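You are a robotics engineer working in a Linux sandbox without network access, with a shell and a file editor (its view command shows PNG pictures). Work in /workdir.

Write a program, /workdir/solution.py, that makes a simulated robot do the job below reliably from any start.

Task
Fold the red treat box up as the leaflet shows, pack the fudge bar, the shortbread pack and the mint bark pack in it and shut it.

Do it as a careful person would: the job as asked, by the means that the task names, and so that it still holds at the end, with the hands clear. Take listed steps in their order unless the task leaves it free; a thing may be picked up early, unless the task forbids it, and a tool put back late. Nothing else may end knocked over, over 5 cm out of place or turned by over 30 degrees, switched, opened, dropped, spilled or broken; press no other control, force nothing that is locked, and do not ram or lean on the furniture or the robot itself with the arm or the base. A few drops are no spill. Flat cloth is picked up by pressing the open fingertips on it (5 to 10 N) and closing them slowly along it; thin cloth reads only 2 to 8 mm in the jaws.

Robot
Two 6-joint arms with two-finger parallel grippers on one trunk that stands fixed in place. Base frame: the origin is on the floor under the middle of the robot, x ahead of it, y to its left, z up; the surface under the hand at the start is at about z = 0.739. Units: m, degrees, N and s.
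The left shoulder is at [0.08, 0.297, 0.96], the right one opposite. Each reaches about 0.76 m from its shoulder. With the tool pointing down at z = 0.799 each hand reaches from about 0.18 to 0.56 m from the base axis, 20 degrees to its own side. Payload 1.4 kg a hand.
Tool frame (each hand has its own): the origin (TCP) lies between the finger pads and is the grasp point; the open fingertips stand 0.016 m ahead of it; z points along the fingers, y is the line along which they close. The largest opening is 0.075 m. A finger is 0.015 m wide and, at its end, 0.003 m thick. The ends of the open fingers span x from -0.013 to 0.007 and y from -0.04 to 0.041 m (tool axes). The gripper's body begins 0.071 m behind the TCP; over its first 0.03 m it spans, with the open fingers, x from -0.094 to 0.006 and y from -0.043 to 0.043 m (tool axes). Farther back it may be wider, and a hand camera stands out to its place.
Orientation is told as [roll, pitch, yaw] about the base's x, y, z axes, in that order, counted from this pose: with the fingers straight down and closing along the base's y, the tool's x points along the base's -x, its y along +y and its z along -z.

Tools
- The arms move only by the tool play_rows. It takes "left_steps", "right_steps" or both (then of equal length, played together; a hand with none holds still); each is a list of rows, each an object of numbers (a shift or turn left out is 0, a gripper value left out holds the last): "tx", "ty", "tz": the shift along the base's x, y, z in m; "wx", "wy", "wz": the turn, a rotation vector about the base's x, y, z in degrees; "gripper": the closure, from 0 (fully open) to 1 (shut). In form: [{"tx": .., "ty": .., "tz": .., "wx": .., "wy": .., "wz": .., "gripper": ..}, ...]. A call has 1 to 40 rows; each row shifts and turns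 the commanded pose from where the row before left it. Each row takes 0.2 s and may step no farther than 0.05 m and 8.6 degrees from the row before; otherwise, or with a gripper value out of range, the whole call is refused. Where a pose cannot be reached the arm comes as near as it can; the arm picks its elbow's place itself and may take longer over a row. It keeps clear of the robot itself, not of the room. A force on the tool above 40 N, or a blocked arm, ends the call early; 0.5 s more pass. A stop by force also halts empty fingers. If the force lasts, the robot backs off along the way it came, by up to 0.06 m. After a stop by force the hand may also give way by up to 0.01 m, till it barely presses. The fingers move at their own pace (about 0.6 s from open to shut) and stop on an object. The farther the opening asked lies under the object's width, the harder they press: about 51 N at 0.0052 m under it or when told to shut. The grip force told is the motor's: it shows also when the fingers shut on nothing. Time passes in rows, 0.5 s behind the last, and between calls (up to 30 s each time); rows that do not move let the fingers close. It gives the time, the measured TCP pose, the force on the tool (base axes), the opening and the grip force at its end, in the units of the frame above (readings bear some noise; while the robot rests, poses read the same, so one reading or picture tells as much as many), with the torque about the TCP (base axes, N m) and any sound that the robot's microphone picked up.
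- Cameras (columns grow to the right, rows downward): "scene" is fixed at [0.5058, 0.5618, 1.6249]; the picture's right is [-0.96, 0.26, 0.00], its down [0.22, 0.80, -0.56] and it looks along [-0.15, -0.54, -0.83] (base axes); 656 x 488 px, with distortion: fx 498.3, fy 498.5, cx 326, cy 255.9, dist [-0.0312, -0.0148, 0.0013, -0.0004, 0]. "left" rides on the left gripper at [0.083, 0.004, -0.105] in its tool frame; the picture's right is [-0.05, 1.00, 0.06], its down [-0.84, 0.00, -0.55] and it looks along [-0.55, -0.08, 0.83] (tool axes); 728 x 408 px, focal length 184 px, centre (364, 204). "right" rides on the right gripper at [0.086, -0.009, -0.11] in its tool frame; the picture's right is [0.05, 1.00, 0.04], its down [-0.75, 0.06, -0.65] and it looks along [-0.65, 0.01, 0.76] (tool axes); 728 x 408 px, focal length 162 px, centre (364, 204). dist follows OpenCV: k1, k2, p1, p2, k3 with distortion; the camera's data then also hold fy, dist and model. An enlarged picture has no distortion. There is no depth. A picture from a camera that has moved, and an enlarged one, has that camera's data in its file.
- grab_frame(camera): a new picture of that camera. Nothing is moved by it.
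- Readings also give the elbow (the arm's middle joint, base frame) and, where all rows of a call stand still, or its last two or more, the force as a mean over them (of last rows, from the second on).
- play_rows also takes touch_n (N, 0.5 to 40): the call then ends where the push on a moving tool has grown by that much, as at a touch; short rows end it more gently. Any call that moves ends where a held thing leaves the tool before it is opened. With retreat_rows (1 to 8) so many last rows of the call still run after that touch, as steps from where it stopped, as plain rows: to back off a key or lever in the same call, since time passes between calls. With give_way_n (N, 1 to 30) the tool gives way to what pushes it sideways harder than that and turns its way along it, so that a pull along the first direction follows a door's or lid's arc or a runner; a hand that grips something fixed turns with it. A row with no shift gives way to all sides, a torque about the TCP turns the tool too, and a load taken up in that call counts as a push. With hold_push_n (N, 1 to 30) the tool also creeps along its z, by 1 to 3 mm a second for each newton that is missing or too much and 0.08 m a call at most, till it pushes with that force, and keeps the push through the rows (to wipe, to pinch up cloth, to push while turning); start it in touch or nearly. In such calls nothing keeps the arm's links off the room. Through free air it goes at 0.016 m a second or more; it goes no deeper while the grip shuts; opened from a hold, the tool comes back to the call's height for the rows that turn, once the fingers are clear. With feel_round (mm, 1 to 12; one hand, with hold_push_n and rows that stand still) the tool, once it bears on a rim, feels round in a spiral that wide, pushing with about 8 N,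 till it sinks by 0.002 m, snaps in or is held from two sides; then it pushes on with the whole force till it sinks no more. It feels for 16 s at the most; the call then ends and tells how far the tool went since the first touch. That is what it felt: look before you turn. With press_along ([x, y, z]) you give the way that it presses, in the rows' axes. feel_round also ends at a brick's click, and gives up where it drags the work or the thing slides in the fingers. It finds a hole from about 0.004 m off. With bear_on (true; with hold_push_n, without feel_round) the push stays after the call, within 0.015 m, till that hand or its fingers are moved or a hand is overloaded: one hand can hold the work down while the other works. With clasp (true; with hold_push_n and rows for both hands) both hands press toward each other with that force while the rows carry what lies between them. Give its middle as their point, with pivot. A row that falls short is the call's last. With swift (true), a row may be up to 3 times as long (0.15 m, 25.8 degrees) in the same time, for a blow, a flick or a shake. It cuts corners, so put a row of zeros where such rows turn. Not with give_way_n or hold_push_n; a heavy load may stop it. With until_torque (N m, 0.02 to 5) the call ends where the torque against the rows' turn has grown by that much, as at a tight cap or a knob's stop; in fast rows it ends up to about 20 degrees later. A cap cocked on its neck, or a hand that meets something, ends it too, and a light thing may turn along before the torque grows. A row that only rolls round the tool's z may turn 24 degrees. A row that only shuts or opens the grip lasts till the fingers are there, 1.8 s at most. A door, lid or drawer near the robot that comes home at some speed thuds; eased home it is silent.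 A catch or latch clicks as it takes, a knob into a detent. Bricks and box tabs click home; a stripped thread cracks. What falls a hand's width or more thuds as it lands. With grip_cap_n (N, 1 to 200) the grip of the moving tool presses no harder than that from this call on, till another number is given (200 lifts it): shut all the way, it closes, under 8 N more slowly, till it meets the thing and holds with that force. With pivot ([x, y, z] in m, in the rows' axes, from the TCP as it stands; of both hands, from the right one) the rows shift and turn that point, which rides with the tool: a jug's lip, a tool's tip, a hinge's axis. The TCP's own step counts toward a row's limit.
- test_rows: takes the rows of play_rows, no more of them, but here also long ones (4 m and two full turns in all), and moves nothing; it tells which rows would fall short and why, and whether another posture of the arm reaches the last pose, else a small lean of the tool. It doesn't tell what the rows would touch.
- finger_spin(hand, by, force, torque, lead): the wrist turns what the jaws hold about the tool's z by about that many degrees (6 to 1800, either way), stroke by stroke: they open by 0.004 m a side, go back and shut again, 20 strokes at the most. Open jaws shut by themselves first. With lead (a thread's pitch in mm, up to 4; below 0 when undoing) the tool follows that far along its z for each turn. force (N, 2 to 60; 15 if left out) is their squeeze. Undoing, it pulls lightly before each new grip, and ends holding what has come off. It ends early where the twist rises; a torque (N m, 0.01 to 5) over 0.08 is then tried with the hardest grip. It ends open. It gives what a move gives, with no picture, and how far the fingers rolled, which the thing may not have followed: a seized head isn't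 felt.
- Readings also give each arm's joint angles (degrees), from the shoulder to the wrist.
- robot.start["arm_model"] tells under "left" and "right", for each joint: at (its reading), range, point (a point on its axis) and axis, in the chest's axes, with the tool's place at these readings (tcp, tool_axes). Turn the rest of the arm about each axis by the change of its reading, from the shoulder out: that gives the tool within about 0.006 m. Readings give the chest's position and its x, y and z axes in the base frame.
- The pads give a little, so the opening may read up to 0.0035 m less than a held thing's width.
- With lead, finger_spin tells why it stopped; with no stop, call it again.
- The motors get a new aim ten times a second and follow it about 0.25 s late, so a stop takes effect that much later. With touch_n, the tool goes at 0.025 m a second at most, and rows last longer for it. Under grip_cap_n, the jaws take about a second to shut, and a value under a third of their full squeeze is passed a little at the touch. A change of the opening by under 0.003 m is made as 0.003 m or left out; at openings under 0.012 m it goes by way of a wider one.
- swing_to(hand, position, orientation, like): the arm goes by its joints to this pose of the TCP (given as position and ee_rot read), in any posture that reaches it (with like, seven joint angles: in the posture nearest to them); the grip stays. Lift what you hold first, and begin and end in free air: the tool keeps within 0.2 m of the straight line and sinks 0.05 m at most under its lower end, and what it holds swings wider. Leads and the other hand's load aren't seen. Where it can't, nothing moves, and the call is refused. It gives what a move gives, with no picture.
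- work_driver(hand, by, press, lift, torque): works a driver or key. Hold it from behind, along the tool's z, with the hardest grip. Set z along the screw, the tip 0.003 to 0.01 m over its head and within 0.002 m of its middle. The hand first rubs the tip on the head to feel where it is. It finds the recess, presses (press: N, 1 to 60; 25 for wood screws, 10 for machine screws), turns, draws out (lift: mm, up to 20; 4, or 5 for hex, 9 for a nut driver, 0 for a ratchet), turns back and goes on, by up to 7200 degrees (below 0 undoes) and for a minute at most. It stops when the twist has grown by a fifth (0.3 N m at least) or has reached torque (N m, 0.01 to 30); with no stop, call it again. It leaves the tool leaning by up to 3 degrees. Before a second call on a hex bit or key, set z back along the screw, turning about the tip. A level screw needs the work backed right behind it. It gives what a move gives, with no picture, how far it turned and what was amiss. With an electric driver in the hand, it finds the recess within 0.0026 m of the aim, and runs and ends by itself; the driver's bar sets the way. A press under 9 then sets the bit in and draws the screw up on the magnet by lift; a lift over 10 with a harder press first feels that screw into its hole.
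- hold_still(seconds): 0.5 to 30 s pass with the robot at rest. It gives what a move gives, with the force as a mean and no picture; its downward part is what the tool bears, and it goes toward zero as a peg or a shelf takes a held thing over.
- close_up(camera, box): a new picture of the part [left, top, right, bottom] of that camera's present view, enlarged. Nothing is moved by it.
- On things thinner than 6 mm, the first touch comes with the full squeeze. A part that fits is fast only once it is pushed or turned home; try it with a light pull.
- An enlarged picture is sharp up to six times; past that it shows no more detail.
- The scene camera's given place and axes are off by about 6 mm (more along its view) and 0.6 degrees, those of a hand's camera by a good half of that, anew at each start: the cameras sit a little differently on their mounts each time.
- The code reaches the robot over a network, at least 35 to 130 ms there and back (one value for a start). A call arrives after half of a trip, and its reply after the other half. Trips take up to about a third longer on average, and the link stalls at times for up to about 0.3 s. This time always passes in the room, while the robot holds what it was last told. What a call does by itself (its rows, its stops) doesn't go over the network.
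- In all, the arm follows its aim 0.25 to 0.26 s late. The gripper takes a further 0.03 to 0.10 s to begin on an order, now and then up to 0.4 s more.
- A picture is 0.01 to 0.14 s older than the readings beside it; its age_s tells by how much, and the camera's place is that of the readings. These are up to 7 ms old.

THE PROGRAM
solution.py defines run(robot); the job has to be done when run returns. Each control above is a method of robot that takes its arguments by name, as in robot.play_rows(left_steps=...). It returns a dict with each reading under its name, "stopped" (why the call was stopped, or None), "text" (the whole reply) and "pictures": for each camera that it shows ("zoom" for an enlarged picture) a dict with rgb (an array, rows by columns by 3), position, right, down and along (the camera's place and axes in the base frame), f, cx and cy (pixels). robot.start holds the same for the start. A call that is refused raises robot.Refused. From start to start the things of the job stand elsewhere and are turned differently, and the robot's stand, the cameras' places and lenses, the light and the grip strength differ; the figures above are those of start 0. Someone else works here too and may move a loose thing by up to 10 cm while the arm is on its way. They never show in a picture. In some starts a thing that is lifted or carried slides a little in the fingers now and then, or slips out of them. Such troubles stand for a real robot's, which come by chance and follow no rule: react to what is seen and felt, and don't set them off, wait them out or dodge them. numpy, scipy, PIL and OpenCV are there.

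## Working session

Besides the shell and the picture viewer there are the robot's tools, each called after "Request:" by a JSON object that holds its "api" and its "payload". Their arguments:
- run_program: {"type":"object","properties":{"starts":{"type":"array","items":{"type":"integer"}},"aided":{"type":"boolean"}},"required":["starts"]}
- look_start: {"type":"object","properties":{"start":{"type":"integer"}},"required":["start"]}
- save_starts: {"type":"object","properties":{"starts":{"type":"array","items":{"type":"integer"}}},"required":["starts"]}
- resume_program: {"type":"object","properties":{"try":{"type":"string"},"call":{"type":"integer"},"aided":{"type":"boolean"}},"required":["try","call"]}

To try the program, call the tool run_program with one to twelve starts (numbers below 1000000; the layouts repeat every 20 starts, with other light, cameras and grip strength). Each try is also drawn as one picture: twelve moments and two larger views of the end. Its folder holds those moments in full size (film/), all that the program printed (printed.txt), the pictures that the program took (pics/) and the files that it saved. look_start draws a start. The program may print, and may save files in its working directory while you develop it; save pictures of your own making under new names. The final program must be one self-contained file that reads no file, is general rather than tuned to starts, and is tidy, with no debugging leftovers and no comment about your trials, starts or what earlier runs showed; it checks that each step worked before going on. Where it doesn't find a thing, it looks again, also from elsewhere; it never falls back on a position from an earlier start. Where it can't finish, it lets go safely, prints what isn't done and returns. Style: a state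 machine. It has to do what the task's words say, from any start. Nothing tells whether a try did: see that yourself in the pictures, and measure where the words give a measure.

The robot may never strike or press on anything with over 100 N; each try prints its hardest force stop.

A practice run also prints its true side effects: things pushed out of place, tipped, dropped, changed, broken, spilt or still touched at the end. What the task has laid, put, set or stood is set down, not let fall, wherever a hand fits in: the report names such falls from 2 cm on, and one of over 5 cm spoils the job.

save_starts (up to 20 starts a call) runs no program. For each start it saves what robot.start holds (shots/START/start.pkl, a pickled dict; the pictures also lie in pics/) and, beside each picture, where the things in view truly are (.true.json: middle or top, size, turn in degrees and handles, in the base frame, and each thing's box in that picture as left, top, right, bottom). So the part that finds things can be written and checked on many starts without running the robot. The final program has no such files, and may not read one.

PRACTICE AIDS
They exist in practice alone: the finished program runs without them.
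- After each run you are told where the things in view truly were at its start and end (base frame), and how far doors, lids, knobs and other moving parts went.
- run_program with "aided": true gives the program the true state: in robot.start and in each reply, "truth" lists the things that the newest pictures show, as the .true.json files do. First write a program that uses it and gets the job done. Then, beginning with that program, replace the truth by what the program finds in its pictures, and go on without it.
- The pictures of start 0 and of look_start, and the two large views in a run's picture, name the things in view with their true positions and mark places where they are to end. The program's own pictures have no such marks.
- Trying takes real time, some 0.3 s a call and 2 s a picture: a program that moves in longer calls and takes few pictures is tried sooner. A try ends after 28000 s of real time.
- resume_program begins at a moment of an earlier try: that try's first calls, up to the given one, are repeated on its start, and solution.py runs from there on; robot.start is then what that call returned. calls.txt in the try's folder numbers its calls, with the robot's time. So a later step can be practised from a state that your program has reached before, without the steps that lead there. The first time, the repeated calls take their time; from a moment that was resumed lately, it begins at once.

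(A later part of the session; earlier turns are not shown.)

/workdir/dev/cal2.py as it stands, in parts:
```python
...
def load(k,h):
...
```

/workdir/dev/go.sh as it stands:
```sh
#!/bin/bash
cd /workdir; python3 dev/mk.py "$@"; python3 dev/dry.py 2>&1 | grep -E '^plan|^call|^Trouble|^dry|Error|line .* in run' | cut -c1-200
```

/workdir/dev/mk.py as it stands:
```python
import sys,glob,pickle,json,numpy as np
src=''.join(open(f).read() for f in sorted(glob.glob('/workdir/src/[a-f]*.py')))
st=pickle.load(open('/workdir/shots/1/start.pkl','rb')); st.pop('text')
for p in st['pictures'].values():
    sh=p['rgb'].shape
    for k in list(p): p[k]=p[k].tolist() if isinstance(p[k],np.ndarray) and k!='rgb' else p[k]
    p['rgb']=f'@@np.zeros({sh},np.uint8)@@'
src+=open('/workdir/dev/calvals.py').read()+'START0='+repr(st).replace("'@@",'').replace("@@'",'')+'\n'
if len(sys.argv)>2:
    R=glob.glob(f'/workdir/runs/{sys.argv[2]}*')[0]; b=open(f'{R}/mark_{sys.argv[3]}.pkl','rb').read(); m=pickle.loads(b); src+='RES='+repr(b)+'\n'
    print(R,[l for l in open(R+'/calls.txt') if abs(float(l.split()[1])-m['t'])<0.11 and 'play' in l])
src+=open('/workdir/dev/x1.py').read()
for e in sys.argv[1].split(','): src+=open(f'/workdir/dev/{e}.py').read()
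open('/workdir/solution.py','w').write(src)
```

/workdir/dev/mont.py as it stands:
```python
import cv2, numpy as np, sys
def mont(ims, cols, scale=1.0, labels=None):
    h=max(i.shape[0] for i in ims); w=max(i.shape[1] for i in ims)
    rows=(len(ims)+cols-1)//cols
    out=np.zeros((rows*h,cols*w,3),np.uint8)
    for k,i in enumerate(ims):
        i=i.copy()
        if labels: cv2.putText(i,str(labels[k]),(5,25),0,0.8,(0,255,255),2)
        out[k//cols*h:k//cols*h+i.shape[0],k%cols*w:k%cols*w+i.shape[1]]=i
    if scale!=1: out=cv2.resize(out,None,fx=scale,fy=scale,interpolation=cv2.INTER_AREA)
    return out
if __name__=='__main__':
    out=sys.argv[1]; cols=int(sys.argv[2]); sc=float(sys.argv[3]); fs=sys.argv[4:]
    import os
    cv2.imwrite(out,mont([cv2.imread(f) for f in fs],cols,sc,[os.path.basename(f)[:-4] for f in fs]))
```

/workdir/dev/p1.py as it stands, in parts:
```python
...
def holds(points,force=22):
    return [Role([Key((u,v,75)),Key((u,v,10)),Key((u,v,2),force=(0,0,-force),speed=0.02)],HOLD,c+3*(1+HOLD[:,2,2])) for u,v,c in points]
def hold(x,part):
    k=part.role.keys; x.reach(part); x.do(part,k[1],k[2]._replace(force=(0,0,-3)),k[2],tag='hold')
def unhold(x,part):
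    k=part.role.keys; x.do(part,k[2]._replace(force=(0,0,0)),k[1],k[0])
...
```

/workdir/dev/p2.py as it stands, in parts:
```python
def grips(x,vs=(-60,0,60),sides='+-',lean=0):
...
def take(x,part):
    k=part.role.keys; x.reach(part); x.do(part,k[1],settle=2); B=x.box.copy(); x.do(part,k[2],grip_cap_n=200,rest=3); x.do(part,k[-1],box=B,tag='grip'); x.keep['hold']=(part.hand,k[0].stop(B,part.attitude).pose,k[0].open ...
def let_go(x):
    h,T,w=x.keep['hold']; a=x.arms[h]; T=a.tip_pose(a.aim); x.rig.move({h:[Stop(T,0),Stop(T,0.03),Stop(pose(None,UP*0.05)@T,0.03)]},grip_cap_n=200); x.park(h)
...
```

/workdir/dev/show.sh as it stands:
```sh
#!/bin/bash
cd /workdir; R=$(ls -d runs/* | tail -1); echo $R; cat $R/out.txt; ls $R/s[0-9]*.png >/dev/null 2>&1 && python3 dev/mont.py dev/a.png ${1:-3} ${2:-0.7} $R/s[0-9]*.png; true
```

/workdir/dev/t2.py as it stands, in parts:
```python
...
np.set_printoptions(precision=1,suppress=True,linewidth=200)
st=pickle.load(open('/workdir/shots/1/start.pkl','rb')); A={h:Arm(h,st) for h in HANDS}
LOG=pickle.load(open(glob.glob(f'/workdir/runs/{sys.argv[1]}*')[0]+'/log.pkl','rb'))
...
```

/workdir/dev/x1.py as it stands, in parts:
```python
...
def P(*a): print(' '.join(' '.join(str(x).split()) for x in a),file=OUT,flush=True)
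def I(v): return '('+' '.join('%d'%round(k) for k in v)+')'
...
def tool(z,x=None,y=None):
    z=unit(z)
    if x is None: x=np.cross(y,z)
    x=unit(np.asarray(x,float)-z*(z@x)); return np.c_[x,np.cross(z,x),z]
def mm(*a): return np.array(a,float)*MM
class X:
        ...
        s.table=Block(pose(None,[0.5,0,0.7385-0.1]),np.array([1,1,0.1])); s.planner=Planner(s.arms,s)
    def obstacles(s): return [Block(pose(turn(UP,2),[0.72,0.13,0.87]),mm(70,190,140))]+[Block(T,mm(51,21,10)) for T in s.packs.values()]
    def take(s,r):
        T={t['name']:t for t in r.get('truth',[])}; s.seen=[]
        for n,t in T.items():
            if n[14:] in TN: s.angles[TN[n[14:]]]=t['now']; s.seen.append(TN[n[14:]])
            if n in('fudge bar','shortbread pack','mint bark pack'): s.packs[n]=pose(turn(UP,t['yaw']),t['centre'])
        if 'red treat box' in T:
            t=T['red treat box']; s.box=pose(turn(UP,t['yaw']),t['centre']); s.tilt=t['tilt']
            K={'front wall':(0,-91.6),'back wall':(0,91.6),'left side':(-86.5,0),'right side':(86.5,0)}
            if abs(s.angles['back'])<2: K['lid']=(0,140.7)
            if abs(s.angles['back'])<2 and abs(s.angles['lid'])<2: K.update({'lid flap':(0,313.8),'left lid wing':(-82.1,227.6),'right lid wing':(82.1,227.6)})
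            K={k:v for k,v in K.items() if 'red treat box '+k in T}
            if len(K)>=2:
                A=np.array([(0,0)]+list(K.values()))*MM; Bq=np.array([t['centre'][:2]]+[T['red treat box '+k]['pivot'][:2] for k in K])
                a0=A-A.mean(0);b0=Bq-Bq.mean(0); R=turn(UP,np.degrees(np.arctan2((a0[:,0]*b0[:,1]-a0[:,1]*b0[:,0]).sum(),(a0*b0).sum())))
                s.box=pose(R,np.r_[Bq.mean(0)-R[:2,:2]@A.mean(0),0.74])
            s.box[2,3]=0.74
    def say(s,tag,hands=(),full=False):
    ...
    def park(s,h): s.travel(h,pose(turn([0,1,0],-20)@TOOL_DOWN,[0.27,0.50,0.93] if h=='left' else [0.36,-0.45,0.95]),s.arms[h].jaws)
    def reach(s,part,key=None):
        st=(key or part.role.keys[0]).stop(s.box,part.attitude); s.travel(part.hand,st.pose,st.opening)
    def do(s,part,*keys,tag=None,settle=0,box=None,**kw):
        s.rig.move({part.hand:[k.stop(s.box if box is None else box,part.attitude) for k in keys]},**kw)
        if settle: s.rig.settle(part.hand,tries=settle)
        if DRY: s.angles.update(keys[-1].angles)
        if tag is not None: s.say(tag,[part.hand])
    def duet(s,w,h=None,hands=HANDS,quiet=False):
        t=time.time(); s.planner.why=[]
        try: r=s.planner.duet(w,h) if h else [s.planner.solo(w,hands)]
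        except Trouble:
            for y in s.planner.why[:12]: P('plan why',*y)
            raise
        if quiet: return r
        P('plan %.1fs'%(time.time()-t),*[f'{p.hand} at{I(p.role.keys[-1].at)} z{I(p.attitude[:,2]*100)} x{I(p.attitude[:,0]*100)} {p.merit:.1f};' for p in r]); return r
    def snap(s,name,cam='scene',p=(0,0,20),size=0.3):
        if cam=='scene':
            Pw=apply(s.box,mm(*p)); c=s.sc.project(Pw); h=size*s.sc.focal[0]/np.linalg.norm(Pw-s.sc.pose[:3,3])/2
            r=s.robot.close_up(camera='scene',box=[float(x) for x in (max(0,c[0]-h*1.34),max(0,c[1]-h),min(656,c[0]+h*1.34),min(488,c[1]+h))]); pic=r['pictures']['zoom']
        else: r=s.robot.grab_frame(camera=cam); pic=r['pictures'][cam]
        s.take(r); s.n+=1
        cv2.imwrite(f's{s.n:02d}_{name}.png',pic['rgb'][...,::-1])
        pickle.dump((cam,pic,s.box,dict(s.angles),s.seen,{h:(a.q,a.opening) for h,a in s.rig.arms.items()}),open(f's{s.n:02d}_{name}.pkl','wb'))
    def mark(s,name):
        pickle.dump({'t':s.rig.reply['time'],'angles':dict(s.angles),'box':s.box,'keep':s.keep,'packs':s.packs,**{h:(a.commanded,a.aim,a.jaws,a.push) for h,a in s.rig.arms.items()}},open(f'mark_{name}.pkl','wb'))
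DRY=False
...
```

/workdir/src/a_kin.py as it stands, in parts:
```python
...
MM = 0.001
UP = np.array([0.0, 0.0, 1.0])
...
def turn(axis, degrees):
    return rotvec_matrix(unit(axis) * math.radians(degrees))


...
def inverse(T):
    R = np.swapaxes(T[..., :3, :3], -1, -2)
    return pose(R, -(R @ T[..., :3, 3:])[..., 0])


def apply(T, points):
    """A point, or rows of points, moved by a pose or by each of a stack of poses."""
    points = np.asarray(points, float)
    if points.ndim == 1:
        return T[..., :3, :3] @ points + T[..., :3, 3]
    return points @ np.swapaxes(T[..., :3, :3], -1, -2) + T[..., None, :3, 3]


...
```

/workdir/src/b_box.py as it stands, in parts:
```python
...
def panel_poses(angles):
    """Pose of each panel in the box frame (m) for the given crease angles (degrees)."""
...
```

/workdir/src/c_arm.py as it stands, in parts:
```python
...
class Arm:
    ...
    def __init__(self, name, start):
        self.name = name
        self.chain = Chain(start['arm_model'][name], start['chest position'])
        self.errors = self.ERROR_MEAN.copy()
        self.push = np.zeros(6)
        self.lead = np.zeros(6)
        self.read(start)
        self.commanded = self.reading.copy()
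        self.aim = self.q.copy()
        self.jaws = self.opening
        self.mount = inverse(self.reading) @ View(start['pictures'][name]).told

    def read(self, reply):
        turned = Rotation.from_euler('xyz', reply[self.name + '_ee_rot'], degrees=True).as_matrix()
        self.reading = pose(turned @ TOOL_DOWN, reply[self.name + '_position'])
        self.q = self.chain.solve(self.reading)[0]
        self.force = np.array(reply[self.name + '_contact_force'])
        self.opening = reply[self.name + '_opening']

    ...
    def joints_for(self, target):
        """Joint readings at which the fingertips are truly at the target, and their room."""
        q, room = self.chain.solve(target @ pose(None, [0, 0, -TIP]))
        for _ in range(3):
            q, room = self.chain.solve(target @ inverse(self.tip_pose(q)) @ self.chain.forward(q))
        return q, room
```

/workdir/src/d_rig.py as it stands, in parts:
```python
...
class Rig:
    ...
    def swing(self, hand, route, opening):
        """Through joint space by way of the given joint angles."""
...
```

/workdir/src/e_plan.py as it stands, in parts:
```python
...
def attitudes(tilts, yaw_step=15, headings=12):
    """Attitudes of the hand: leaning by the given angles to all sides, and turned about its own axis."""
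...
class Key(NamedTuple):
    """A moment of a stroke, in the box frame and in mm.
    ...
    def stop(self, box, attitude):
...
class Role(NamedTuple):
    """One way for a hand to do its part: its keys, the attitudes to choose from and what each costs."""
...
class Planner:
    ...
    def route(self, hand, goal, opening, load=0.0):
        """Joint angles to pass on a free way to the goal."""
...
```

View /workdir/dev/a.png

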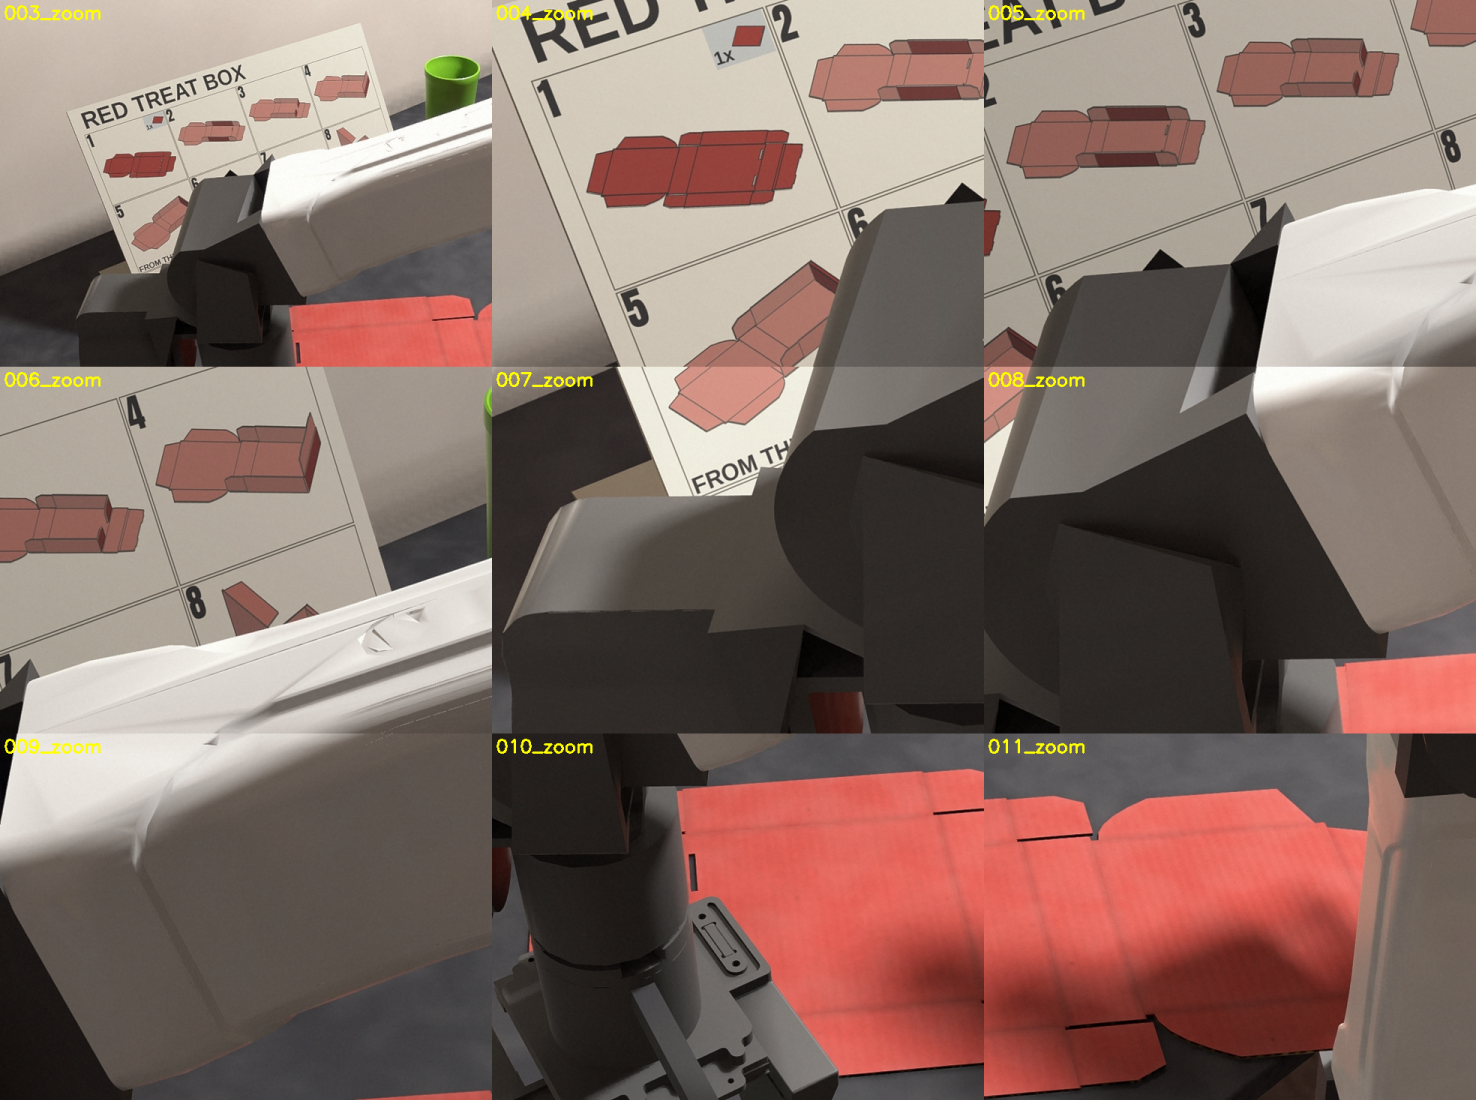

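```bash
cd /workdir && cat > dev/p3.py <<'EOF'

def raise_lid(x,top=35):
    roles=[]
    for sg in (1,-1):
      name='wing'+'+-'[sg<0]
      for l0,l1 in ((-30,20),(-20,10),(0,10)):
        def key(al,r=27,w=0,speed=0.05,back=0,f=0):
            an={'back':min(al,90),'lid':max(al-90,0),name:90}; M=panel_poses(an); T=turn([1,0,0],l0+(l1-l0)*al/(90+top))
            return Key(apply(M[name],mm(sg*(82.2+r),278,0))/MM+T[:,2]*back,w,M['lid'][:3,2]*f,T,angles=an,speed=speed,contact=(0,0,-7))
        k=[key(0,w=24,back=50),key(0,w=24),key(0)]+[key(a,f=1) for a in np.linspace(15,90+top,8)]+[key(90+top,w=12),key(90+top,w=12,back=45)]
        roles.append(Role(k,np.array([tool([0,0,-1],x=[0,1,0])]),(30+l0)/10,(name,'flap','lid'),70))
    work,hd=x.duet(roles,grips(x,(-40,),'+-',0)); k=work.role.keys
    take(x,hd); x.reach(work); B=x.box.copy(); x.do(work,k[1],settle=2,tag='at'); x.do(work,k[2],grip_cap_n=12,rest=4,tag='grip')
    for j in k[3:-2]: x.do(work,j,box=B,tag='up')
    x.snap('up',p=(0,60,80),size=0.4)
    x.do(work,k[-2],box=B,grip_cap_n=200,rest=2,tag='open'); x.do(work,k[-1],box=B,tag='off')
    if DRY: x.angles.update(back=46,lid=11)
    x.park(work.hand); let_go(x); x.snap('rest',p=(0,60,80),size=0.4); x.say('rest',full=True)
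def shut(x):
    b0,l0=x.angles['back'],x.angles['lid']
    def key(b,l,v=292,w=-4,f=0,up=0,speed=0.05):
        M=panel_poses({'back':b,'lid':l})['lid']; return Key(apply(M,mm(0,v,w))/MM+UP*up,0,M[:3,2]*f,turn([1,0,0],np.interp(b+l,[60,150],[-20,0])),angles={'back':b,'lid':l},speed=speed)
    k=[key(b0,l0,305,-35,up=40),key(b0,l0,290,-30)]+[key(b,l,f=0.7) for b,l in [(b0+8,l0+3),(70,l0+10),(88,30),(90,45),(90,60),(88,72),(84,82),(84,90),(88,90)]]+[key(90,90,w=-1.5,f=6,speed=0.02),key(90,90,w=-1.5,f=20),key(90,90,up=50)]
    R=attitudes((0,),30)
    work,=x.duet([Role(k,R,2*np.abs(R[:,1,0]),('lid','flap','wing+','wing-'),40)])
    x.reach(work); B=x.box.copy()
    for j in k[1:]: x.do(work,j,box=B,tag='shut',rest=1)
    x.park(work.hand); x.snap('shut',size=0.3); x.say('end',full=True)
EOF
cat > dev/e15.py <<'EOF'

def main(x):
    raise_lid(x); x.mark('up'); shut(x); x.mark('shut')
EOF
dev/go.sh p1,p2,p3,e15 064 lid
```

```text
/workdir/runs/064_start1 ['386 847.5 s play_rows\n']
plan why left (82 303 70) [0 0 1 1] [-247. -20. 1000. 1000.]
plan why left (82 295 74) [0 0 1 1] [-195. -9. 1000. 1000.]
plan why left (82 278 77) [0 1 1 1] [ -85. 15. 1000. 1000.]
plan why left (-82 303 70) [0 1 1 1] [-323. 69. 1000. 1000.]
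plan why left (-82 295 74) [0 1 1 1] [-275. 83. 1000. 1000.]
plan why left (-82 278 77) [0 1 1 1] [-176. 120. 1000. 1000.]
plan why left 0 0
plan why right (82 -9 146) [0 1 1 1] [ -4. 45. 19. 200.]
plan why right (82 -17 190) [0 1 1 1] [ -2. 45. 12. 201.]
plan why right (82 -17 190) [0 1 1 1] [ -2. 45. 12. 204.]
plan why right (-82 56 184) [0 1 1 1] [-18. 210. 19. 57.]
plan why right (-82 56 184) [0 1 1 1] [ -8. 210. 19. 57.]
  File "/workdir/solution.py", line 809, in run
Trouble: the hands cannot both reach their places
```

```bash
cd /workdir && python3 - <<'EOF'
import re
s=open('dev/p3.py').read()
s=s.replace("for l0,l1 in ((-30,20),(-20,10),(0,10)):","for l0,l1 in ((-30,10),(-30,0),(-15,0),(-30,-12),(-12,-12)):\n        top=26+l1").replace("(30+l0)/10,","(40+l0-l1)/10,").replace("r=27","r=29").replace(",278,",",281,")
open('dev/p3.py','w').write(s)
import pickle
print(pickle.load(open('shots/1/start.pkl','rb'))['arm_model']['right']['range'])
EOF
dev/go.sh p1,p2,p3,e15 064 lid
```

```text
[[-148.0, 173.0], [-88.0, 118.0], [0.0, 0.0], [2.0, 175.0], [-88.0, 88.0], [2.0, 178.0], [-118.0, 118.0]]
/workdir/runs/064_start1 ['386 847.5 s play_rows\n']
plan why left (82 306 72) [0 0 1 1] [-250. -21. 1000. 1000.]
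plan why left (82 306 72) [0 0 1 1] [-250. -21. 1000. 1000.]
plan why left (82 294 77) [0 0 1 1] [-171. -4. 1000. 1000.]
plan why left (82 306 72) [0 0 1 1] [-250. -21. 1000. 1000.]
plan why left (82 291 78) [0 0 1 1] [-155. -1. 1000. 1000.]
plan why left (-82 306 72) [0 1 1 1] [-326. 69. 1000. 1000.]
plan why left (-82 306 72) [0 1 1 1] [-326. 69. 1000. 1000.]
plan why left (-82 294 77) [0 1 1 1] [-253. 91. 1000. 1000.]
plan why left (-82 306 72) [0 1 1 1] [-326. 69. 1000. 1000.]
plan why left (-82 291 78) [0 1 1 1] [-238. 96. 1000. 1000.]
plan why left 0 0
plan why right (82 -22 190) [0 1 1 1] [ -3. 45. 15. 201.]
  File "/workdir/solution.py", line 809, in run
Trouble: the hands cannot both reach their places
```

```bash
cd /workdir && sed -i 's/s.planner.why\[:12\]/s.planner.why[-10:]/' dev/x1.py && dev/go.sh p1,p2,p3,e15 064 lid
```

```text
/workdir/runs/064_start1 ['386 847.5 s play_rows\n']
plan why left 0 0
plan why right (82 -22 190) [0 1 1 1] [ -3. 45. 15. 201.]
plan why right (-82 52 187) [0 1 1 1] [ -6. 210. 22. 57.]
plan why right (-82 35 181) [0 1 1 1] [ -3. 210. 22. 57.]
plan why right (-82 35 181) [0 1 1 1] [ -7. 210. 22. 57.]
plan why right (-82 39 222) [0 1 1 1] [ -5. 210. 15. 57.]
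plan why right (-82 39 222) [0 1 1 1] [ -5. 210. 15. 57.]
plan why left (86 -40 24) [5 5 0 5] [ 31. 19. -1. 175.]
plan why left (-86 -40 24) [4 4 0 4] [ 47. 189. -1. 48.]
plan why right 4 0
  File "/workdir/solution.py", line 809, in run
Trouble: the hands cannot both reach their places
```

```bash
cd /workdir && python3 - <<'EOF'
s=open('dev/p3.py').read()
s=s.replace("grips(x,(-40,),'+-',0)","holds([(u,v,abs(u)/40) for u in (-40,0,40) for v in (-48,)],18)").replace("take(x,hd); x.reach","hold(x,hd); x.reach").replace("let_go(x);","unhold(x,hd); x.park(hd.hand);")
open('dev/p3.py','w').write(s)
EOF
dev/go.sh p1,p2,p3,e15 064 lid
```

```text
/workdir/runs/064_start1 ['386 847.5 s play_rows\n']
dry ok
plan 0.8s right at(82 39 222) z(0 0 -100) x(0 100 0) -3.1; left at(-40 -48 2) z(-13 22 -97) x(99 1 -13) -7.6;
plan 0.1s right at(0 -60 103) z(0 0 -100) x(100 0 0) -0.0;
```

Request:
{"api": "resume_program", "payload": {"try": "064_start1", "call": 386, "aided": true}}

```text
start 1: the program ran to its end; ended at 895 s after 28 calls; force stops 0; side effects: none; picture: runs/065_start1/film.png
truly, at the start (base frame, m): red treat box middle [0.365, 0.037, 0.74], turned -179.0 degrees; fudge bar middle [0.206, 0.441, 0.749], turned -117.0 degrees; red treat box inside top [0.365, 0.035, 0.742], turned -179.0 degrees; shortbread pack middle [0.525, 0.138, 0.748], turned -92.0 degrees; mint bark pack middle [0.586, -0.322, 0.748], turned 9.0 degrees; red treat box wall top middle [0.363, 0.181, 0.74], turned to -0.0 degrees (shut 90.0, open 0.0); red treat box front wall middle [0.363, 0.153, 0.74], turned to -0.0 degrees (shut 90.0, open 0.0); red treat box inner wall middle [0.362, 0.208, 0.74], turned to 0.0 degrees (shut 90.0, open 0.0); red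 treat box right front ear middle [0.252, 0.153, 0.74], turned to -0.0 degrees (shut 90.0, open 0.0); red treat box left front ear middle [0.474, 0.156, 0.74], turned to -0.0 degrees (shut 90.0, open 0.0); red treat box right back ear middle [0.255, -0.081, 0.74], turned to 0.0 degrees (shut 90.0, open 0.0); red treat box right side middle [0.253, 0.035, 0.74], turned to 0.0 degrees (shut 90.0, open 0.0); red treat box back wall middle [0.366, -0.08, 0.74], turned to -0.0 degrees (shut 90.0, open 0.0); red treat box left side middle [0.476, 0.038, 0.74], turned to 0.0 degrees (shut 90.0, open 0.0); red treat box right lid wing middle [0.267, -0.195, 0.74], turned to 0.0 degrees (shut 90.0, open 0.0); red treat box lid middle [0.368, -0.191, 0.74], turned to 0.0 degrees (shut 90.0, open 0.0)
truly, at the end (base frame, m): red treat box middle [0.377, -0.018, 0.74], turned 180.0 degrees; fudge bar middle [0.206, 0.441, 0.749], turned -117.0 degrees; red treat box inside top [0.377, -0.019, 0.742], turned 180.0 degrees; shortbread pack middle [0.538, 0.138, 0.748], turned -100.0 degrees; mint bark pack middle [0.586, -0.322, 0.748], turned 9.0 degrees; red treat box lid flap middle [0.376, -0.31, 0.832], turned to 97.1 degrees (shut 90.0, open 0.0); red treat box right lid wing middle [0.293, -0.234, 0.805], turned to 86.8 degrees (shut 90.0, open 0.0); red treat box lid middle [0.376, -0.237, 0.786], turned to -2.1 degrees (shut 90.0, open 0.0); red treat box left lid wing middle [0.457, -0.234, 0.805], turned to 94.0 degrees (shut 90.0, open 0.0); spray bottle middle [0.709, -0.453, 0.874], turned -158.0 degrees; red treat box back wall middle [0.376, -0.132, 0.749], turned to 21.0 degrees (shut 90.0, open 0.0); red treat box right back ear middle [0.317, -0.107, 0.765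], turned to 87.5 degrees (shut 90.0, open 0.0); red treat box left back ear middle [0.436, -0.11, 0.765], turned to 81.1 degrees (shut 90.0, open 0.0)
truly, parts that move: red treat box wall top turns from 90 (shut) to 0 (open) degrees: -0 at the start, -0 to 89.4 on the way, 87.1 at the end; red treat box front wall turns from 90 (shut) to 0 (open) degrees: -0 at the start, -0 to 90.6 on the way, 89.4 at the end; red treat box inner wall turns from 90 (shut) to 0 (open) degrees: 0 at the start, 0 to 130.3 on the way, 92 at the end; red treat box right front ear turns from 90 (shut) to 0 (open) degrees: -0 at the start, -0 to 90.1 on the way, 89.6 at the end; red treat box left front ear turns from 90 (shut) to 0 (open) degrees: -0 at the start, -0 to 90.1 on the way, 89.6 at the end; red treat box right back ear turns from 90 (shut) to 0 (open) degrees: 0 at the start, -7.2 to 168.7 on the way, 87.5 at the end; red treat box right side turns from 90 (shut) to 0 (open) degrees: 0 at the start, 0 to 90.2 on the way, 89.1 at the end; red treat box back wall turns from 90 (shut) to 0 (open) degrees: -0 at the start, -0.1 to 21 on the way, 21 at the end
```

```bash
cd /workdir && dev/show.sh 3 0.7
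```

```text
runs/065_start1
plan 0.9s right at(82 39 222) z(0 0 -100) x(0 100 0) -3.1; left at(-40 -48 2) z(-13 22 -97) x(99 1 -13) -7.6;
hold L(-34 -47 1) e(6 1 -1) F(0 0 21) box(377 -17 180) top=88 front=89 inner=91 front ear+=90 front ear-=90 back ear+=87 side+=89 side-=89 wing+=91? back ear-=80 wing-=94? flap=97
at R(81 278 23) e(-1 1 0) F(1 -2 -3) o24.0/0N box(377 -17 180)
grip R(82 278 23) e(0 1 0) F(1 -1 0) o2.4/12N box(377 -17 180) wing+=90
up R(82 264 68) e(1 0 -3) F(0 0 -6) o2.9/14N box(377 -17 180) lid=2
up R(82 243 103) e(1 0 -4) F(0 0 -8) o2.9/14N box(377 -17 180) lid=6
up R(83 216 134) e(0 0 -5) F(0 1 -7) o2.6/14N box(377 -16 180) back ear-=84
up R(82 184 157) e(1 2 -5) F(4 2 -7) o2.9/14N box(377 -14 180) back ear-=86
up R(82 151 172) e(0 6 -6) F(4 5 -7) o2.6/14N box(377 -13 180) lid=4
up R(83 118 180) e(1 12 -5) F(6 8 -5) o2.6/14N box(376 -11 180) wing+=88 back ear-=88 flap=100
up R(80 131 180) e(1 16 -2) F(2 9 -1) o2.6/14N box(383 34 176) lid=2 flap=107
up R(84 51 173) e(2 13 2) F(5 8 0) o2.9/14N box(376 -8 180) lid=6 back ear-=90 flap=118
open R(82 32 171) e(0 4 -1) F(3 3 -1) o12.8/0N box(377 -18 180) back=21 back ear-=81
off R(80 35 213) e(-2 -2 -2) F(1 0 -3) o12.8/0N box(377 -18 180)
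rest box(377 -18 180) top=87? front=89? inner=92? front ear+=90? front ear-=90? back ear+=88 side+=89? back=21 side-=89? wing+=87 lid=-2 back ear-=81 wing-=94 flap=97
plan why left (0 304 78) [ 0 6 12 12] [-240. 3. 1000. 1000.]
plan why right (0 268 96) [8 8 0 8] [ 36. 128. -5. 140.]
TROUBLE no hand can do this from where it stands
at L(109 -516 187) e(2 2 -3) F(-4 -1 1) R(18 433 207) e(1 1 -3) F(-6 4 2) o12.8/0N box(377 -18 180) top=87? front=89? inner=92? front ear+=90? front ear-=90? back ear+=88 side+=89? back=21 side-=89? wing+=87 lid=-2 back ear-=81 wing-=94 flap=97
```

View /workdir/dev/a.png

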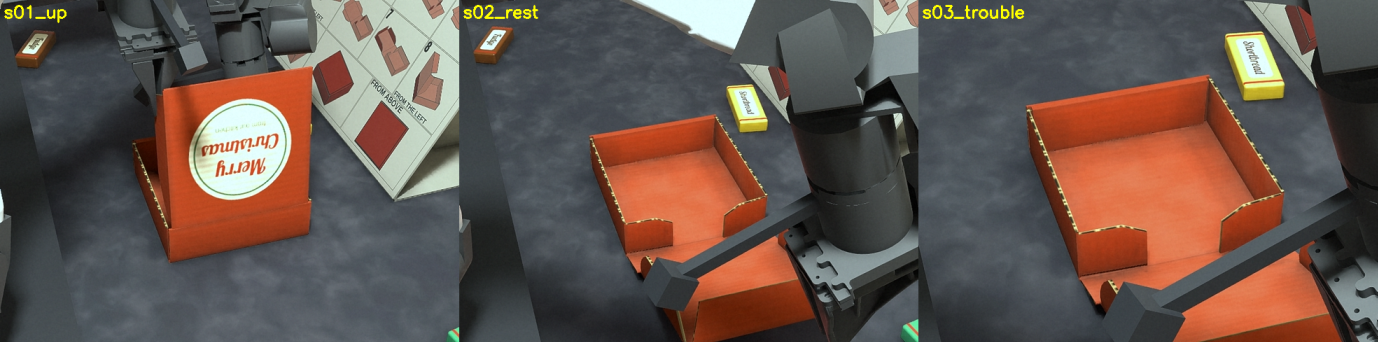

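```bash
cd /workdir
python3 - <<'EOF'
s=open('dev/p3.py').read()
s=s[:s.index('def shut')]+'''
def lid_key(b,l,over=20,f=0,off=0,up=0,speed=0.05):
    al=b+l; M=panel_poses({'back':b,'lid':l})['lid']; T=turn([1,0,0],np.interp(al,[20,70,110,160],[-42,-34,-16,0]))
    if al<80: p=apply(M,mm(0,315,-2))/MM+T@[0,4+off,-over]
    else: p=apply(M,mm(0,314-over,-4-off))/MM
    return Key(p+UP*up,0,M[:3,2]*f,T,angles={'back':b,'lid':l},speed=speed)
LIDR=np.array([tool([0,0,-1],x=[s_,0,0])@turn([0,1,0],l) for s_ in (1,-1) for l in (0,15,-15)]); LIDC=np.tile([0,1,1],2); LIDT=('lid','flap','wing+','wing-')
def lid_path(b0,l0,top):
    k=[lid_key(b0,l0,off=35,up=10),lid_key(b0,l0,off=14)]
    for al in np.linspace(b0+l0+5,90+top,8): l=max(l0,al-90); k.append(lid_key(al-l,l,f=0.7))
    return k
def stand(x):
    k=lid_path(x.angles['back'],x.angles['lid'],28); k[-1]=k[-1]._replace(force=k[-1].force*2)
    back=[lid_key(80,15),lid_key(55,12),lid_key(35,10),lid_key(22,5,off=10),lid_key(22,5,off=35,up=10)]
    work,hd=x.duet([Role(k+back,LIDR,LIDC,LIDT,60)],holds([(u,v,abs(u)/40) for u in (-40,0,40) for v in (-52,)],18))
    hold(x,hd); x.reach(work); B=x.box.copy()
    for j in k[1:]: x.do(work,j,box=B,tag='stand')
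    x.snap('stand',p=(0,60,80),size=0.4); x.say('top')
    x.do(work,*back,box=B,tag='back'); x.angles.update(back=35,lid=10); x.park(work.hand); unhold(x,hd); x.park(hd.hand); x.snap('rest',p=(0,60,80),size=0.4); x.say('rest')
def shut(x):
    k=lid_path(x.angles['back'],x.angles['lid'],45)+[lid_key(b,l,f=0.7) for b,l in [(90,60),(88,72),(84,82),(84,90),(88,90)]]+[lid_key(90,90,off=-2.5,f=6,speed=0.02),lid_key(90,90,off=-2.5,f=20),lid_key(90,90,up=50)]
    work,=x.duet([Role(k,LIDR,LIDC,LIDT,60)])
    x.reach(work); B=x.box.copy(); x.do(work,*k[1:9],box=B); x.snap('mid',p=(0,30,80),size=0.4)
    for j in k[9:]: x.do(work,j,box=B,tag='shut',rest=1)
    x.park(work.hand); x.snap('shut',size=0.3); x.say('end',full=True)
def pack(x,name,slot):
    T=inverse(x.box)@x.packs.pop(name); p=T[:3,3]/MM; roles=[]; ls=np.array([0,-10,10,20,30,40])
    R=np.array([tool([0,0,-1],x=s_*T[:3,0])@turn([0,1,0],-l) for s_ in (1,-1) for l in ls])
    for yaw in (0,180):
        D=turn(UP,yaw)@T[:3,:3].T
        k=[Key((*p[:2],70),70),Key((*p[:2],3),66),Key((*p[:2],3),41,squeeze=41),Key((*p[:2],85),41,squeeze=41)]+[Key((0,slot,z),w,turned=D,squeeze=sq,speed=sp) for z,w,sq,sp in ((85,41,41,.06),(16,41,41,.06),(5,41,41,.02),(5,47,0,.02),(85,47,0,.06))]
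        roles.append(Role(k,R,np.tile(np.abs(ls)/10,2)))
    work,=x.duet(roles); k=work.role.keys; B=x.box.copy()
    x.reach(work); x.do(work,k[1],settle=1); x.do(work,k[2],grip_cap_n=5,rest=8,tag='grip'); x.do(work,k[3],carrying=True,rest=2,tag='lift')
    st=k[4].stop(B,work.attitude); q,_=x.arms[work.hand].joints_for(st.pose); x.rig.swing(work.hand,x.planner.route(work.hand,q,0.041,0.0),0)
    x.do(work,k[5],settle=2,carrying=True,box=B,tag='above'); x.do(work,k[6],box=B,rest=1,tag='down'); x.arms[work.hand].jaws=0.047; x.do(work,k[7],grip_cap_n=200,box=B,rest=2); x.do(work,k[8],box=B); x.park(work.hand); x.snap('packed'); x.say('packed')
    if name in x.packs: T=inverse(x.box)@x.packs[name]; P(name,I(T[:3,3]/MM),I([np.degrees(np.arctan2(T[1,0],T[0,0]))]))
'''
open('dev/p3.py','w').write(s)
s=open('dev/x1.py').read()
s=s.replace("if abs(s.angles['back'])<2: K","if abs(s.angles['back'])<2 and s.angles['flap']<50: K").replace("if abs(s.angles['back'])<2 and abs(s.angles['lid'])<2: K","if abs(s.angles['back'])<2 and s.angles['flap']<50: K")
s=s.replace("for T in s.packs.values()]","for T in s.packs.values() if np.abs((inverse(s.box)@T)[:2,3]).max()>0.085]")
open('dev/x1.py','w').write(s)
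EOF
cat > dev/e16.py <<'EOF'

def main(x):
    stand(x); x.mark('stand')
    for n,v in (('mint bark pack',54),('shortbread pack',3),('fudge bar',-47)): pack(x,n,v)
    x.mark('packed'); shut(x); x.mark('shut')
EOF
dev/go.sh p1,p2,p3,e16 065 up
```

```text
/workdir/runs/065_start1 ['411 893.6 s play_rows\n']
plan 0.5s right at(0 310 65) z(-26 0 -97) x(97 0 -26) -1.0; left at(-40 -52 2) z(-13 22 -97) x(95 -24 -18) -9.7;
plan 0.1s right at(0 54 85) z(-34 -5 -94) x(93 15 -34) -2.9;
plan 0.1s left at(0 3 85) z(0 0 -100) x(-17 -98 0) -1.4;
plan why left (171 -459 3) [1 0 1 1] [ 39. -19. 83. 384.]
plan why left (171 -459 3) [1 0 1 1] [ 39. -19. 83. 384.]
plan why right (171 -459 70) [ 0 0 12 12] [-111. -75. 1000. 1000.]
plan why right (171 -459 70) [ 0 0 12 12] [-111. -75. 1000. 1000.]
  File "/workdir/solution.py", line 809, in run
Trouble: no hand can do this from where it stands
```

```bash
cd /workdir && cat dev/probe.py; grep -l test_rows runs/*/solution.py; python3 - <<'EOF'
import json,glob,pickle,numpy as np
for k in range(20):
    T={}
    for f in glob.glob(f'shots/{k}/pics/*.true.json'):
        for t in json.load(open(f))['things']: T[t['name']]=t
    o=[]
    for n in ('fudge bar','shortbread pack','mint bark pack'):
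        if n not in T: o.append('?'); continue
        c=np.array(T[n]['centre'][:2]); s=np.array([0.06,0.3*np.sign(c[1])]); d=c-s
        o.append('(%.2f,%.2f) r%.2f a%d'%(*c,np.linalg.norm(d),(T[n]['yaw']-np.degrees(np.arctan2(d[1],d[0]))+90)%180-90))
    print(k,*o,'|',*['%s(%.2f,%.2f)'%(n[:9],*t['centre'][:2]) for n,t in T.items() if not n.startswith('red t') and n not in ('fudge bar','shortbread pack','mint bark pack') and 'centre' in t],sep='  ')
EOF
```

```text
def probe(x,h,tag):
    a=x.arms[h]; q0=a.aim.copy(); r=[]
    for sg in (1,-1):
        x.rig.play({h:[(q0-sg*np.radians(d),a.jaws,np.zeros(4)) for d in (1.5,3,4,3.5,3,2.5,2,1.5,1,0.5,0)]},rest=1); r.append(np.degrees(a.aim-a.q))
    P(tag,h,'bias',(r[0]+r[1])/2,'under',(r[0]-r[1])/2)
def main(x):
    for h in HANDS:
        probe(x,h,'before'); a=x.arms[h]; T=a.commanded
        r=x.robot.swing_to(hand=h,position=T[:3,3].tolist(),orientation=Rotation.from_matrix(T[:3,:3]@TOOL_DOWN).as_euler('xyz',degrees=True).tolist())
        if h=='left': P([l for l in r['text'].split('\n') if not l.startswith(('left_','right_','chest'))]); P([l for l in x.rig.reply['text'].split('\n') if not l.startswith(('left_','right_','chest'))]); P(x.robot.test_rows(left_steps=[{'tx':0.01}])['text'][:400])
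        probe(x,h,'after')
runs/012_start1/solution.py
runs/048_start1/solution.py
runs/049_start1/solution.py
0  (0.42,0.30) r0.36 a20  (0.59,0.28) r0.53 a-58  (0.27,-0.37) r0.23 a-66  |
1  (0.21,0.44) r0.20 a18  (0.53,0.14) r0.49 a-72  (0.59,-0.32) r0.53 a11  |
2  (0.34,0.70) r0.49 a10  (0.40,0.52) r0.41 a-70  (0.43,-0.25) r0.38 a-43  |
3  (0.64,-0.07) r0.62 a-11  (0.58,0.66) r0.63 a-7  (0.36,0.60) r0.42 a-46  |
4  (0.38,-0.27) r0.32 a49  (0.33,0.58) r0.39 a45  (0.23,0.58) r0.33 a-68  |
5  (0.31,-0.48) r0.31 a-37  (0.53,0.28) r0.47 a22  (0.31,0.31) r0.25 a40  |
6  (0.56,0.33) r0.50 a66  (0.26,0.42) r0.23 a-56  (0.66,-0.36) r0.60 a27  |
7  (0.37,0.24) r0.31 a50  (0.69,0.20) r0.64 a87  (0.27,-0.46) r0.26 a8  |
8  (0.09,0.68) r0.38 a34  (0.70,-0.09) r0.68 a18  (0.37,0.76) r0.55 a37  |
9  (0.63,0.54) r0.62 a-63  (0.41,0.46) r0.38 a37  (0.59,-0.24) r0.53 a52  |
10  (0.41,0.34) r0.35 a10  (0.31,-0.40) r0.27 a-87  (0.74,0.37) r0.69 a-49  |
11  (0.64,0.12) r0.60 a80  (0.26,-0.32) r0.20 a37  (0.52,0.32) r0.46 a-46  |
12  (0.30,0.35) r0.25 a2  (0.28,-0.37) r0.23 a38  (0.42,0.46) r0.40 a-64  |  green cup(0.24,-0.59)
13  (0.58,0.21) r0.53 a57  (0.72,0.06) r0.70 a50  (0.33,-0.50) r0.33 a-16  |
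14  (0.42,0.55) r0.44 a19  (0.58,0.51) r0.56 a-85  (0.34,-0.28) r0.28 a58  |
15  (0.39,0.33) r0.33 a-79  (0.21,-0.54) r0.29 a44  (0.54,0.26) r0.49 a61  |
16  (0.47,-0.37) r0.42 a12  (0.46,0.31) r0.40 a83  (0.38,0.35) r0.32 a56  |
17  (0.42,0.29) r0.36 a-61  (0.50,0.28) r0.44 a-60  (0.38,-0.51) r0.38 a-25  |
18  (0.55,0.34) r0.49 a65  (0.36,-0.53) r0.38 a68  (0.36,0.26) r0.30 a0  |
19  (0.34,0.30) r0.28 a-20  (0.55,0.25) r0.49 a-54  (0.51,-0.47) r0.49 a-59  |
```

```bash
cd /workdir && sed -i "s/,('fudge bar',-47)//" dev/e16.py && dev/go.sh p1,p2,p3,e16 065 up
```

```text
/workdir/runs/065_start1 ['411 893.6 s play_rows\n']
dry ok
plan 0.6s right at(0 310 65) z(-26 0 -97) x(97 0 -26) -1.0; left at(-40 -52 2) z(-13 22 -97) x(95 -24 -18) -9.7;
plan 0.1s right at(0 54 85) z(-34 -5 -94) x(93 15 -34) -2.9;
plan 0.1s left at(0 3 85) z(0 0 -100) x(-17 -98 0) -1.4;
plan 0.1s right at(0 -62 103) z(0 0 -100) x(100 0 0) -0.0;
```

Request:
{"api": "resume_program", "payload": {"try": "065_start1", "call": 411, "aided": true}}

```text
start 1: the program ran to its end; ended at 1035 s after 72 calls; force stops 0; side effects: none; picture: runs/066_start1/film.png
truly, at the start (base frame, m): red treat box middle [0.365, 0.037, 0.74], turned -179.0 degrees; fudge bar middle [0.206, 0.441, 0.749], turned -117.0 degrees; red treat box inside top [0.365, 0.035, 0.742], turned -179.0 degrees; shortbread pack middle [0.525, 0.138, 0.748], turned -92.0 degrees; mint bark pack middle [0.586, -0.322, 0.748], turned 9.0 degrees; red treat box wall top middle [0.363, 0.181, 0.74], turned to -0.0 degrees (shut 90.0, open 0.0); red treat box front wall middle [0.363, 0.153, 0.74], turned to -0.0 degrees (shut 90.0, open 0.0); red treat box inner wall middle [0.362, 0.208, 0.74],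 turned to 0.0 degrees (shut 90.0, open 0.0); red treat box right front ear middle [0.252, 0.153, 0.74], turned to -0.0 degrees (shut 90.0, open 0.0); red treat box left front ear middle [0.474, 0.156, 0.74], turned to -0.0 degrees (shut 90.0, open 0.0); red treat box right back ear middle [0.255, -0.081, 0.74], turned to 0.0 degrees (shut 90.0, open 0.0); red treat box right side middle [0.253, 0.035, 0.74], turned to 0.0 degrees (shut 90.0, open 0.0); red treat box back wall middle [0.366, -0.08, 0.74], turned to -0.0 degrees (shut 90.0, open 0.0); red treat box left side middle [0.476, 0.038, 0.74], turned to 0.0 degrees (shut 90.0, open 0.0); red treat box right lid wing middle [0.267, -0.195, 0.74], turned to 0.0 degrees (shut 90.0, open 0.0); red treat box lid middle [0.368, -0.191, 0.74], turned to 0.0 degrees (shut 90.0, open 0.0)
truly, at the end (base frame, m): red treat box middle [0.377, -0.018, 0.74], turned 180.0 degrees; fudge bar middle [0.206, 0.441, 0.749], turned -117.0 degrees; shortbread pack middle [0.376, -0.02, 0.751], turned 0.0 degrees; mint bark pack middle [0.371, -0.074, 0.751], turned 1.0 degrees; red treat box lid middle [0.377, -0.117, 0.862], turned to 53.4 degrees (shut 90.0, open 0.0); red treat box right lid wing middle [0.294, -0.098, 0.861], turned to 87.9 degrees (shut 90.0, open 0.0); red treat box lid flap middle [0.377, -0.076, 0.938], turned to 96.8 degrees (shut 90.0, open 0.0); spray bottle middle [0.709, -0.453, 0.874], turned -158.0 degrees; red treat box left lid wing middle [0.457, -0.098, 0.861], turned to 93.9 degrees (shut 90.0, open 0.0); red treat box back wall middle [0.377, -0.125, 0.76], turned to 51.7 degrees (shut 90.0, open 0.0); red treat box right back ear middle [0.317, -0.107, 0.765], turned to 87.5 degrees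 (shut 90.0, open 0.0); red treat box left back ear middle [0.436, -0.108, 0.765], turned to 86.7 degrees (shut 90.0, open 0.0)
truly, parts that move: red treat box wall top turns from 90 (shut) to 0 (open) degrees: -0 at the start, -0 to 87.9 on the way, 87.1 at the end; red treat box front wall turns from 90 (shut) to 0 (open) degrees: -0 at the start, -0 to 89.4 on the way, 89.4 at the end; red treat box inner wall turns from 90 (shut) to 0 (open) degrees: 0 at the start, 0 to 92.1 on the way, 92.1 at the end; red treat box right front ear turns from 90 (shut) to 0 (open) degrees: -0 at the start, -0 to 89.6 on the way, 89.6 at the end; red treat box left front ear turns from 90 (shut) to 0 (open) degrees: -0 at the start, -0 to 89.6 on the way, 89.6 at the end; red treat box right back ear turns from 90 (shut) to 0 (open) degrees: 0 at the start, 0 to 90 on the way, 87.5 at the end; red treat box right side turns from 90 (shut) to 0 (open) degrees: 0 at the start, 0 to 89.4 on the way, 89.4 at the end; red treat box back wall turns from 90 (shut) to 0 (open) degrees: -0 at the start, -0 to 90.5 on the way, 51.7 at the end
```

```bash
cd /workdir && dev/show.sh 3 0.7
```

```text
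runs/066_start1
plan 0.5s right at(0 310 65) z(-26 0 -97) x(97 0 -26) -1.0; left at(-40 -52 2) z(-13 22 -97) x(95 -24 -18) -9.7;
hold L(-33 -52 1) e(7 0 -1) F(-1 1 21) box(377 -18 180) top=87 front=89 inner=92 front ear+=90? front ear-=90 back ear+=88 side+=89 back=21 side-=89 wing+=87 lid=-2? back ear-=81 wing-=94? flap=97
stand R(3 302 44) e(3 -1 -1) F(-3 4 -2) box(377 -18 180)
stand R(1 287 71) e(1 1 -1) F(-4 3 -2) box(377 -18 180) lid=-1
stand R(0 256 117) e(0 -3 0) F(1 0 -4) box(377 -18 180) lid=2 back ear-=84
stand R(1 221 155) e(1 -3 0) F(1 1 -4) box(377 -18 180) back ear-=86
stand R(1 178 181) e(1 -2 -1) F(1 2 -5) box(377 -18 180) lid=3
stand R(2 130 197) e(2 -2 -2) F(0 1 -4) box(377 -18 180) lid=5 back ear-=88
stand R(2 90 202) e(2 -2 0) F(6 3 -3) box(377 -18 180) lid=7
stand R(1 56 198) e(1 -1 0) F(7 5 -3) box(377 -18 180) lid=14 back ear-=90
stand R(1 21 186) e(1 -2 -1) F(6 6 -3) box(377 -18 180) lid=27
top box(377 -18 180)
back R(0 312 64) e(0 2 -1) F(5 -5 1) box(377 -18 180) back=40 lid=9 back ear-=85
rest box(377 -18 180)
plan 0.1s right at(0 54 85) z(-34 -5 -94) x(93 15 -34) -2.9;
grip R(-213 303 3) e(-1 0 0) F(6 -1 3) o39.6/3N box(377 -18 180)
lift R(-205 305 78) e(4 1 -7) F(1 0 -5) o39.6/3N box(377 -18 180)
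above R(0 54 15) e(0 0 -1) F(2 2 -1) o39.6/3N box(377 -18 180)
down R(3 57 6) e(4 2 1) F(3 1 5) o39.6/4N box(377 -18 180)
packed box(377 -18 180)
mint bark pack (7 56 11) (-179)
plan 0.1s left at(0 3 85) z(0 0 -100) x(-17 -98 0) -1.4;
grip L(-163 -155 0) e(-2 1 -3) F(7 -3 1) o40.0/7N box(377 -18 180)
lift L(-158 -158 76) e(3 -2 -9) F(10 -4 -2) o40.0/7N box(377 -18 180)
above L(0 3 15) e(0 -1 -1) F(5 -6 0) o40.0/7N box(377 -18 180)
down L(0 3 5) e(0 0 0) F(-2 0 3) o40.0/7N box(377 -18 180)
packed box(377 -18 180)
shortbread pack (2 2 11) (-179)
plan 0.1s right at(0 -62 103) z(0 0 -100) x(100 0 0) -0.0;
shut R(0 -14 161) e(1 -1 0) F(8 8 -2) box(377 -18 180) back ear+=90? back=90 lid=43 back ear-=90?
shut R(0 -40 129) e(0 -1 0) F(10 8 -2) box(377 -18 180) lid=59
shut R(1 -50 106) e(1 -1 1) F(11 10 0) box(377 -18 180) lid=68
shut R(1 -51 91) e(1 -1 1) F(-1 0 3) box(377 -18 180) lid=74
shut R(1 -55 70) e(1 0 1) F(-1 0 4) box(377 -18 180) lid=82
shut R(1 -57 59) e(1 2 0) F(9 9 0) box(377 -18 180) lid=86
shut R(1 -57 44) e(1 4 -6) F(-3 -3 10) box(377 -18 180) lid=92
shut R(2 -57 44) e(2 4 -6) F(2 2 21) box(377 -18 180)
shut R(-3 -57 101) e(-3 4 -2) F(-1 0 -3) box(377 -18 180) back=86 lid=77
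end box(377 -18 180) top=87? front=89? inner=92? front ear+=90? front ear-=90? back ear+=88 side+=89? back=52 side-=89? wing+=88 lid=53 back ear-=87 wing-=94 flap=97
```

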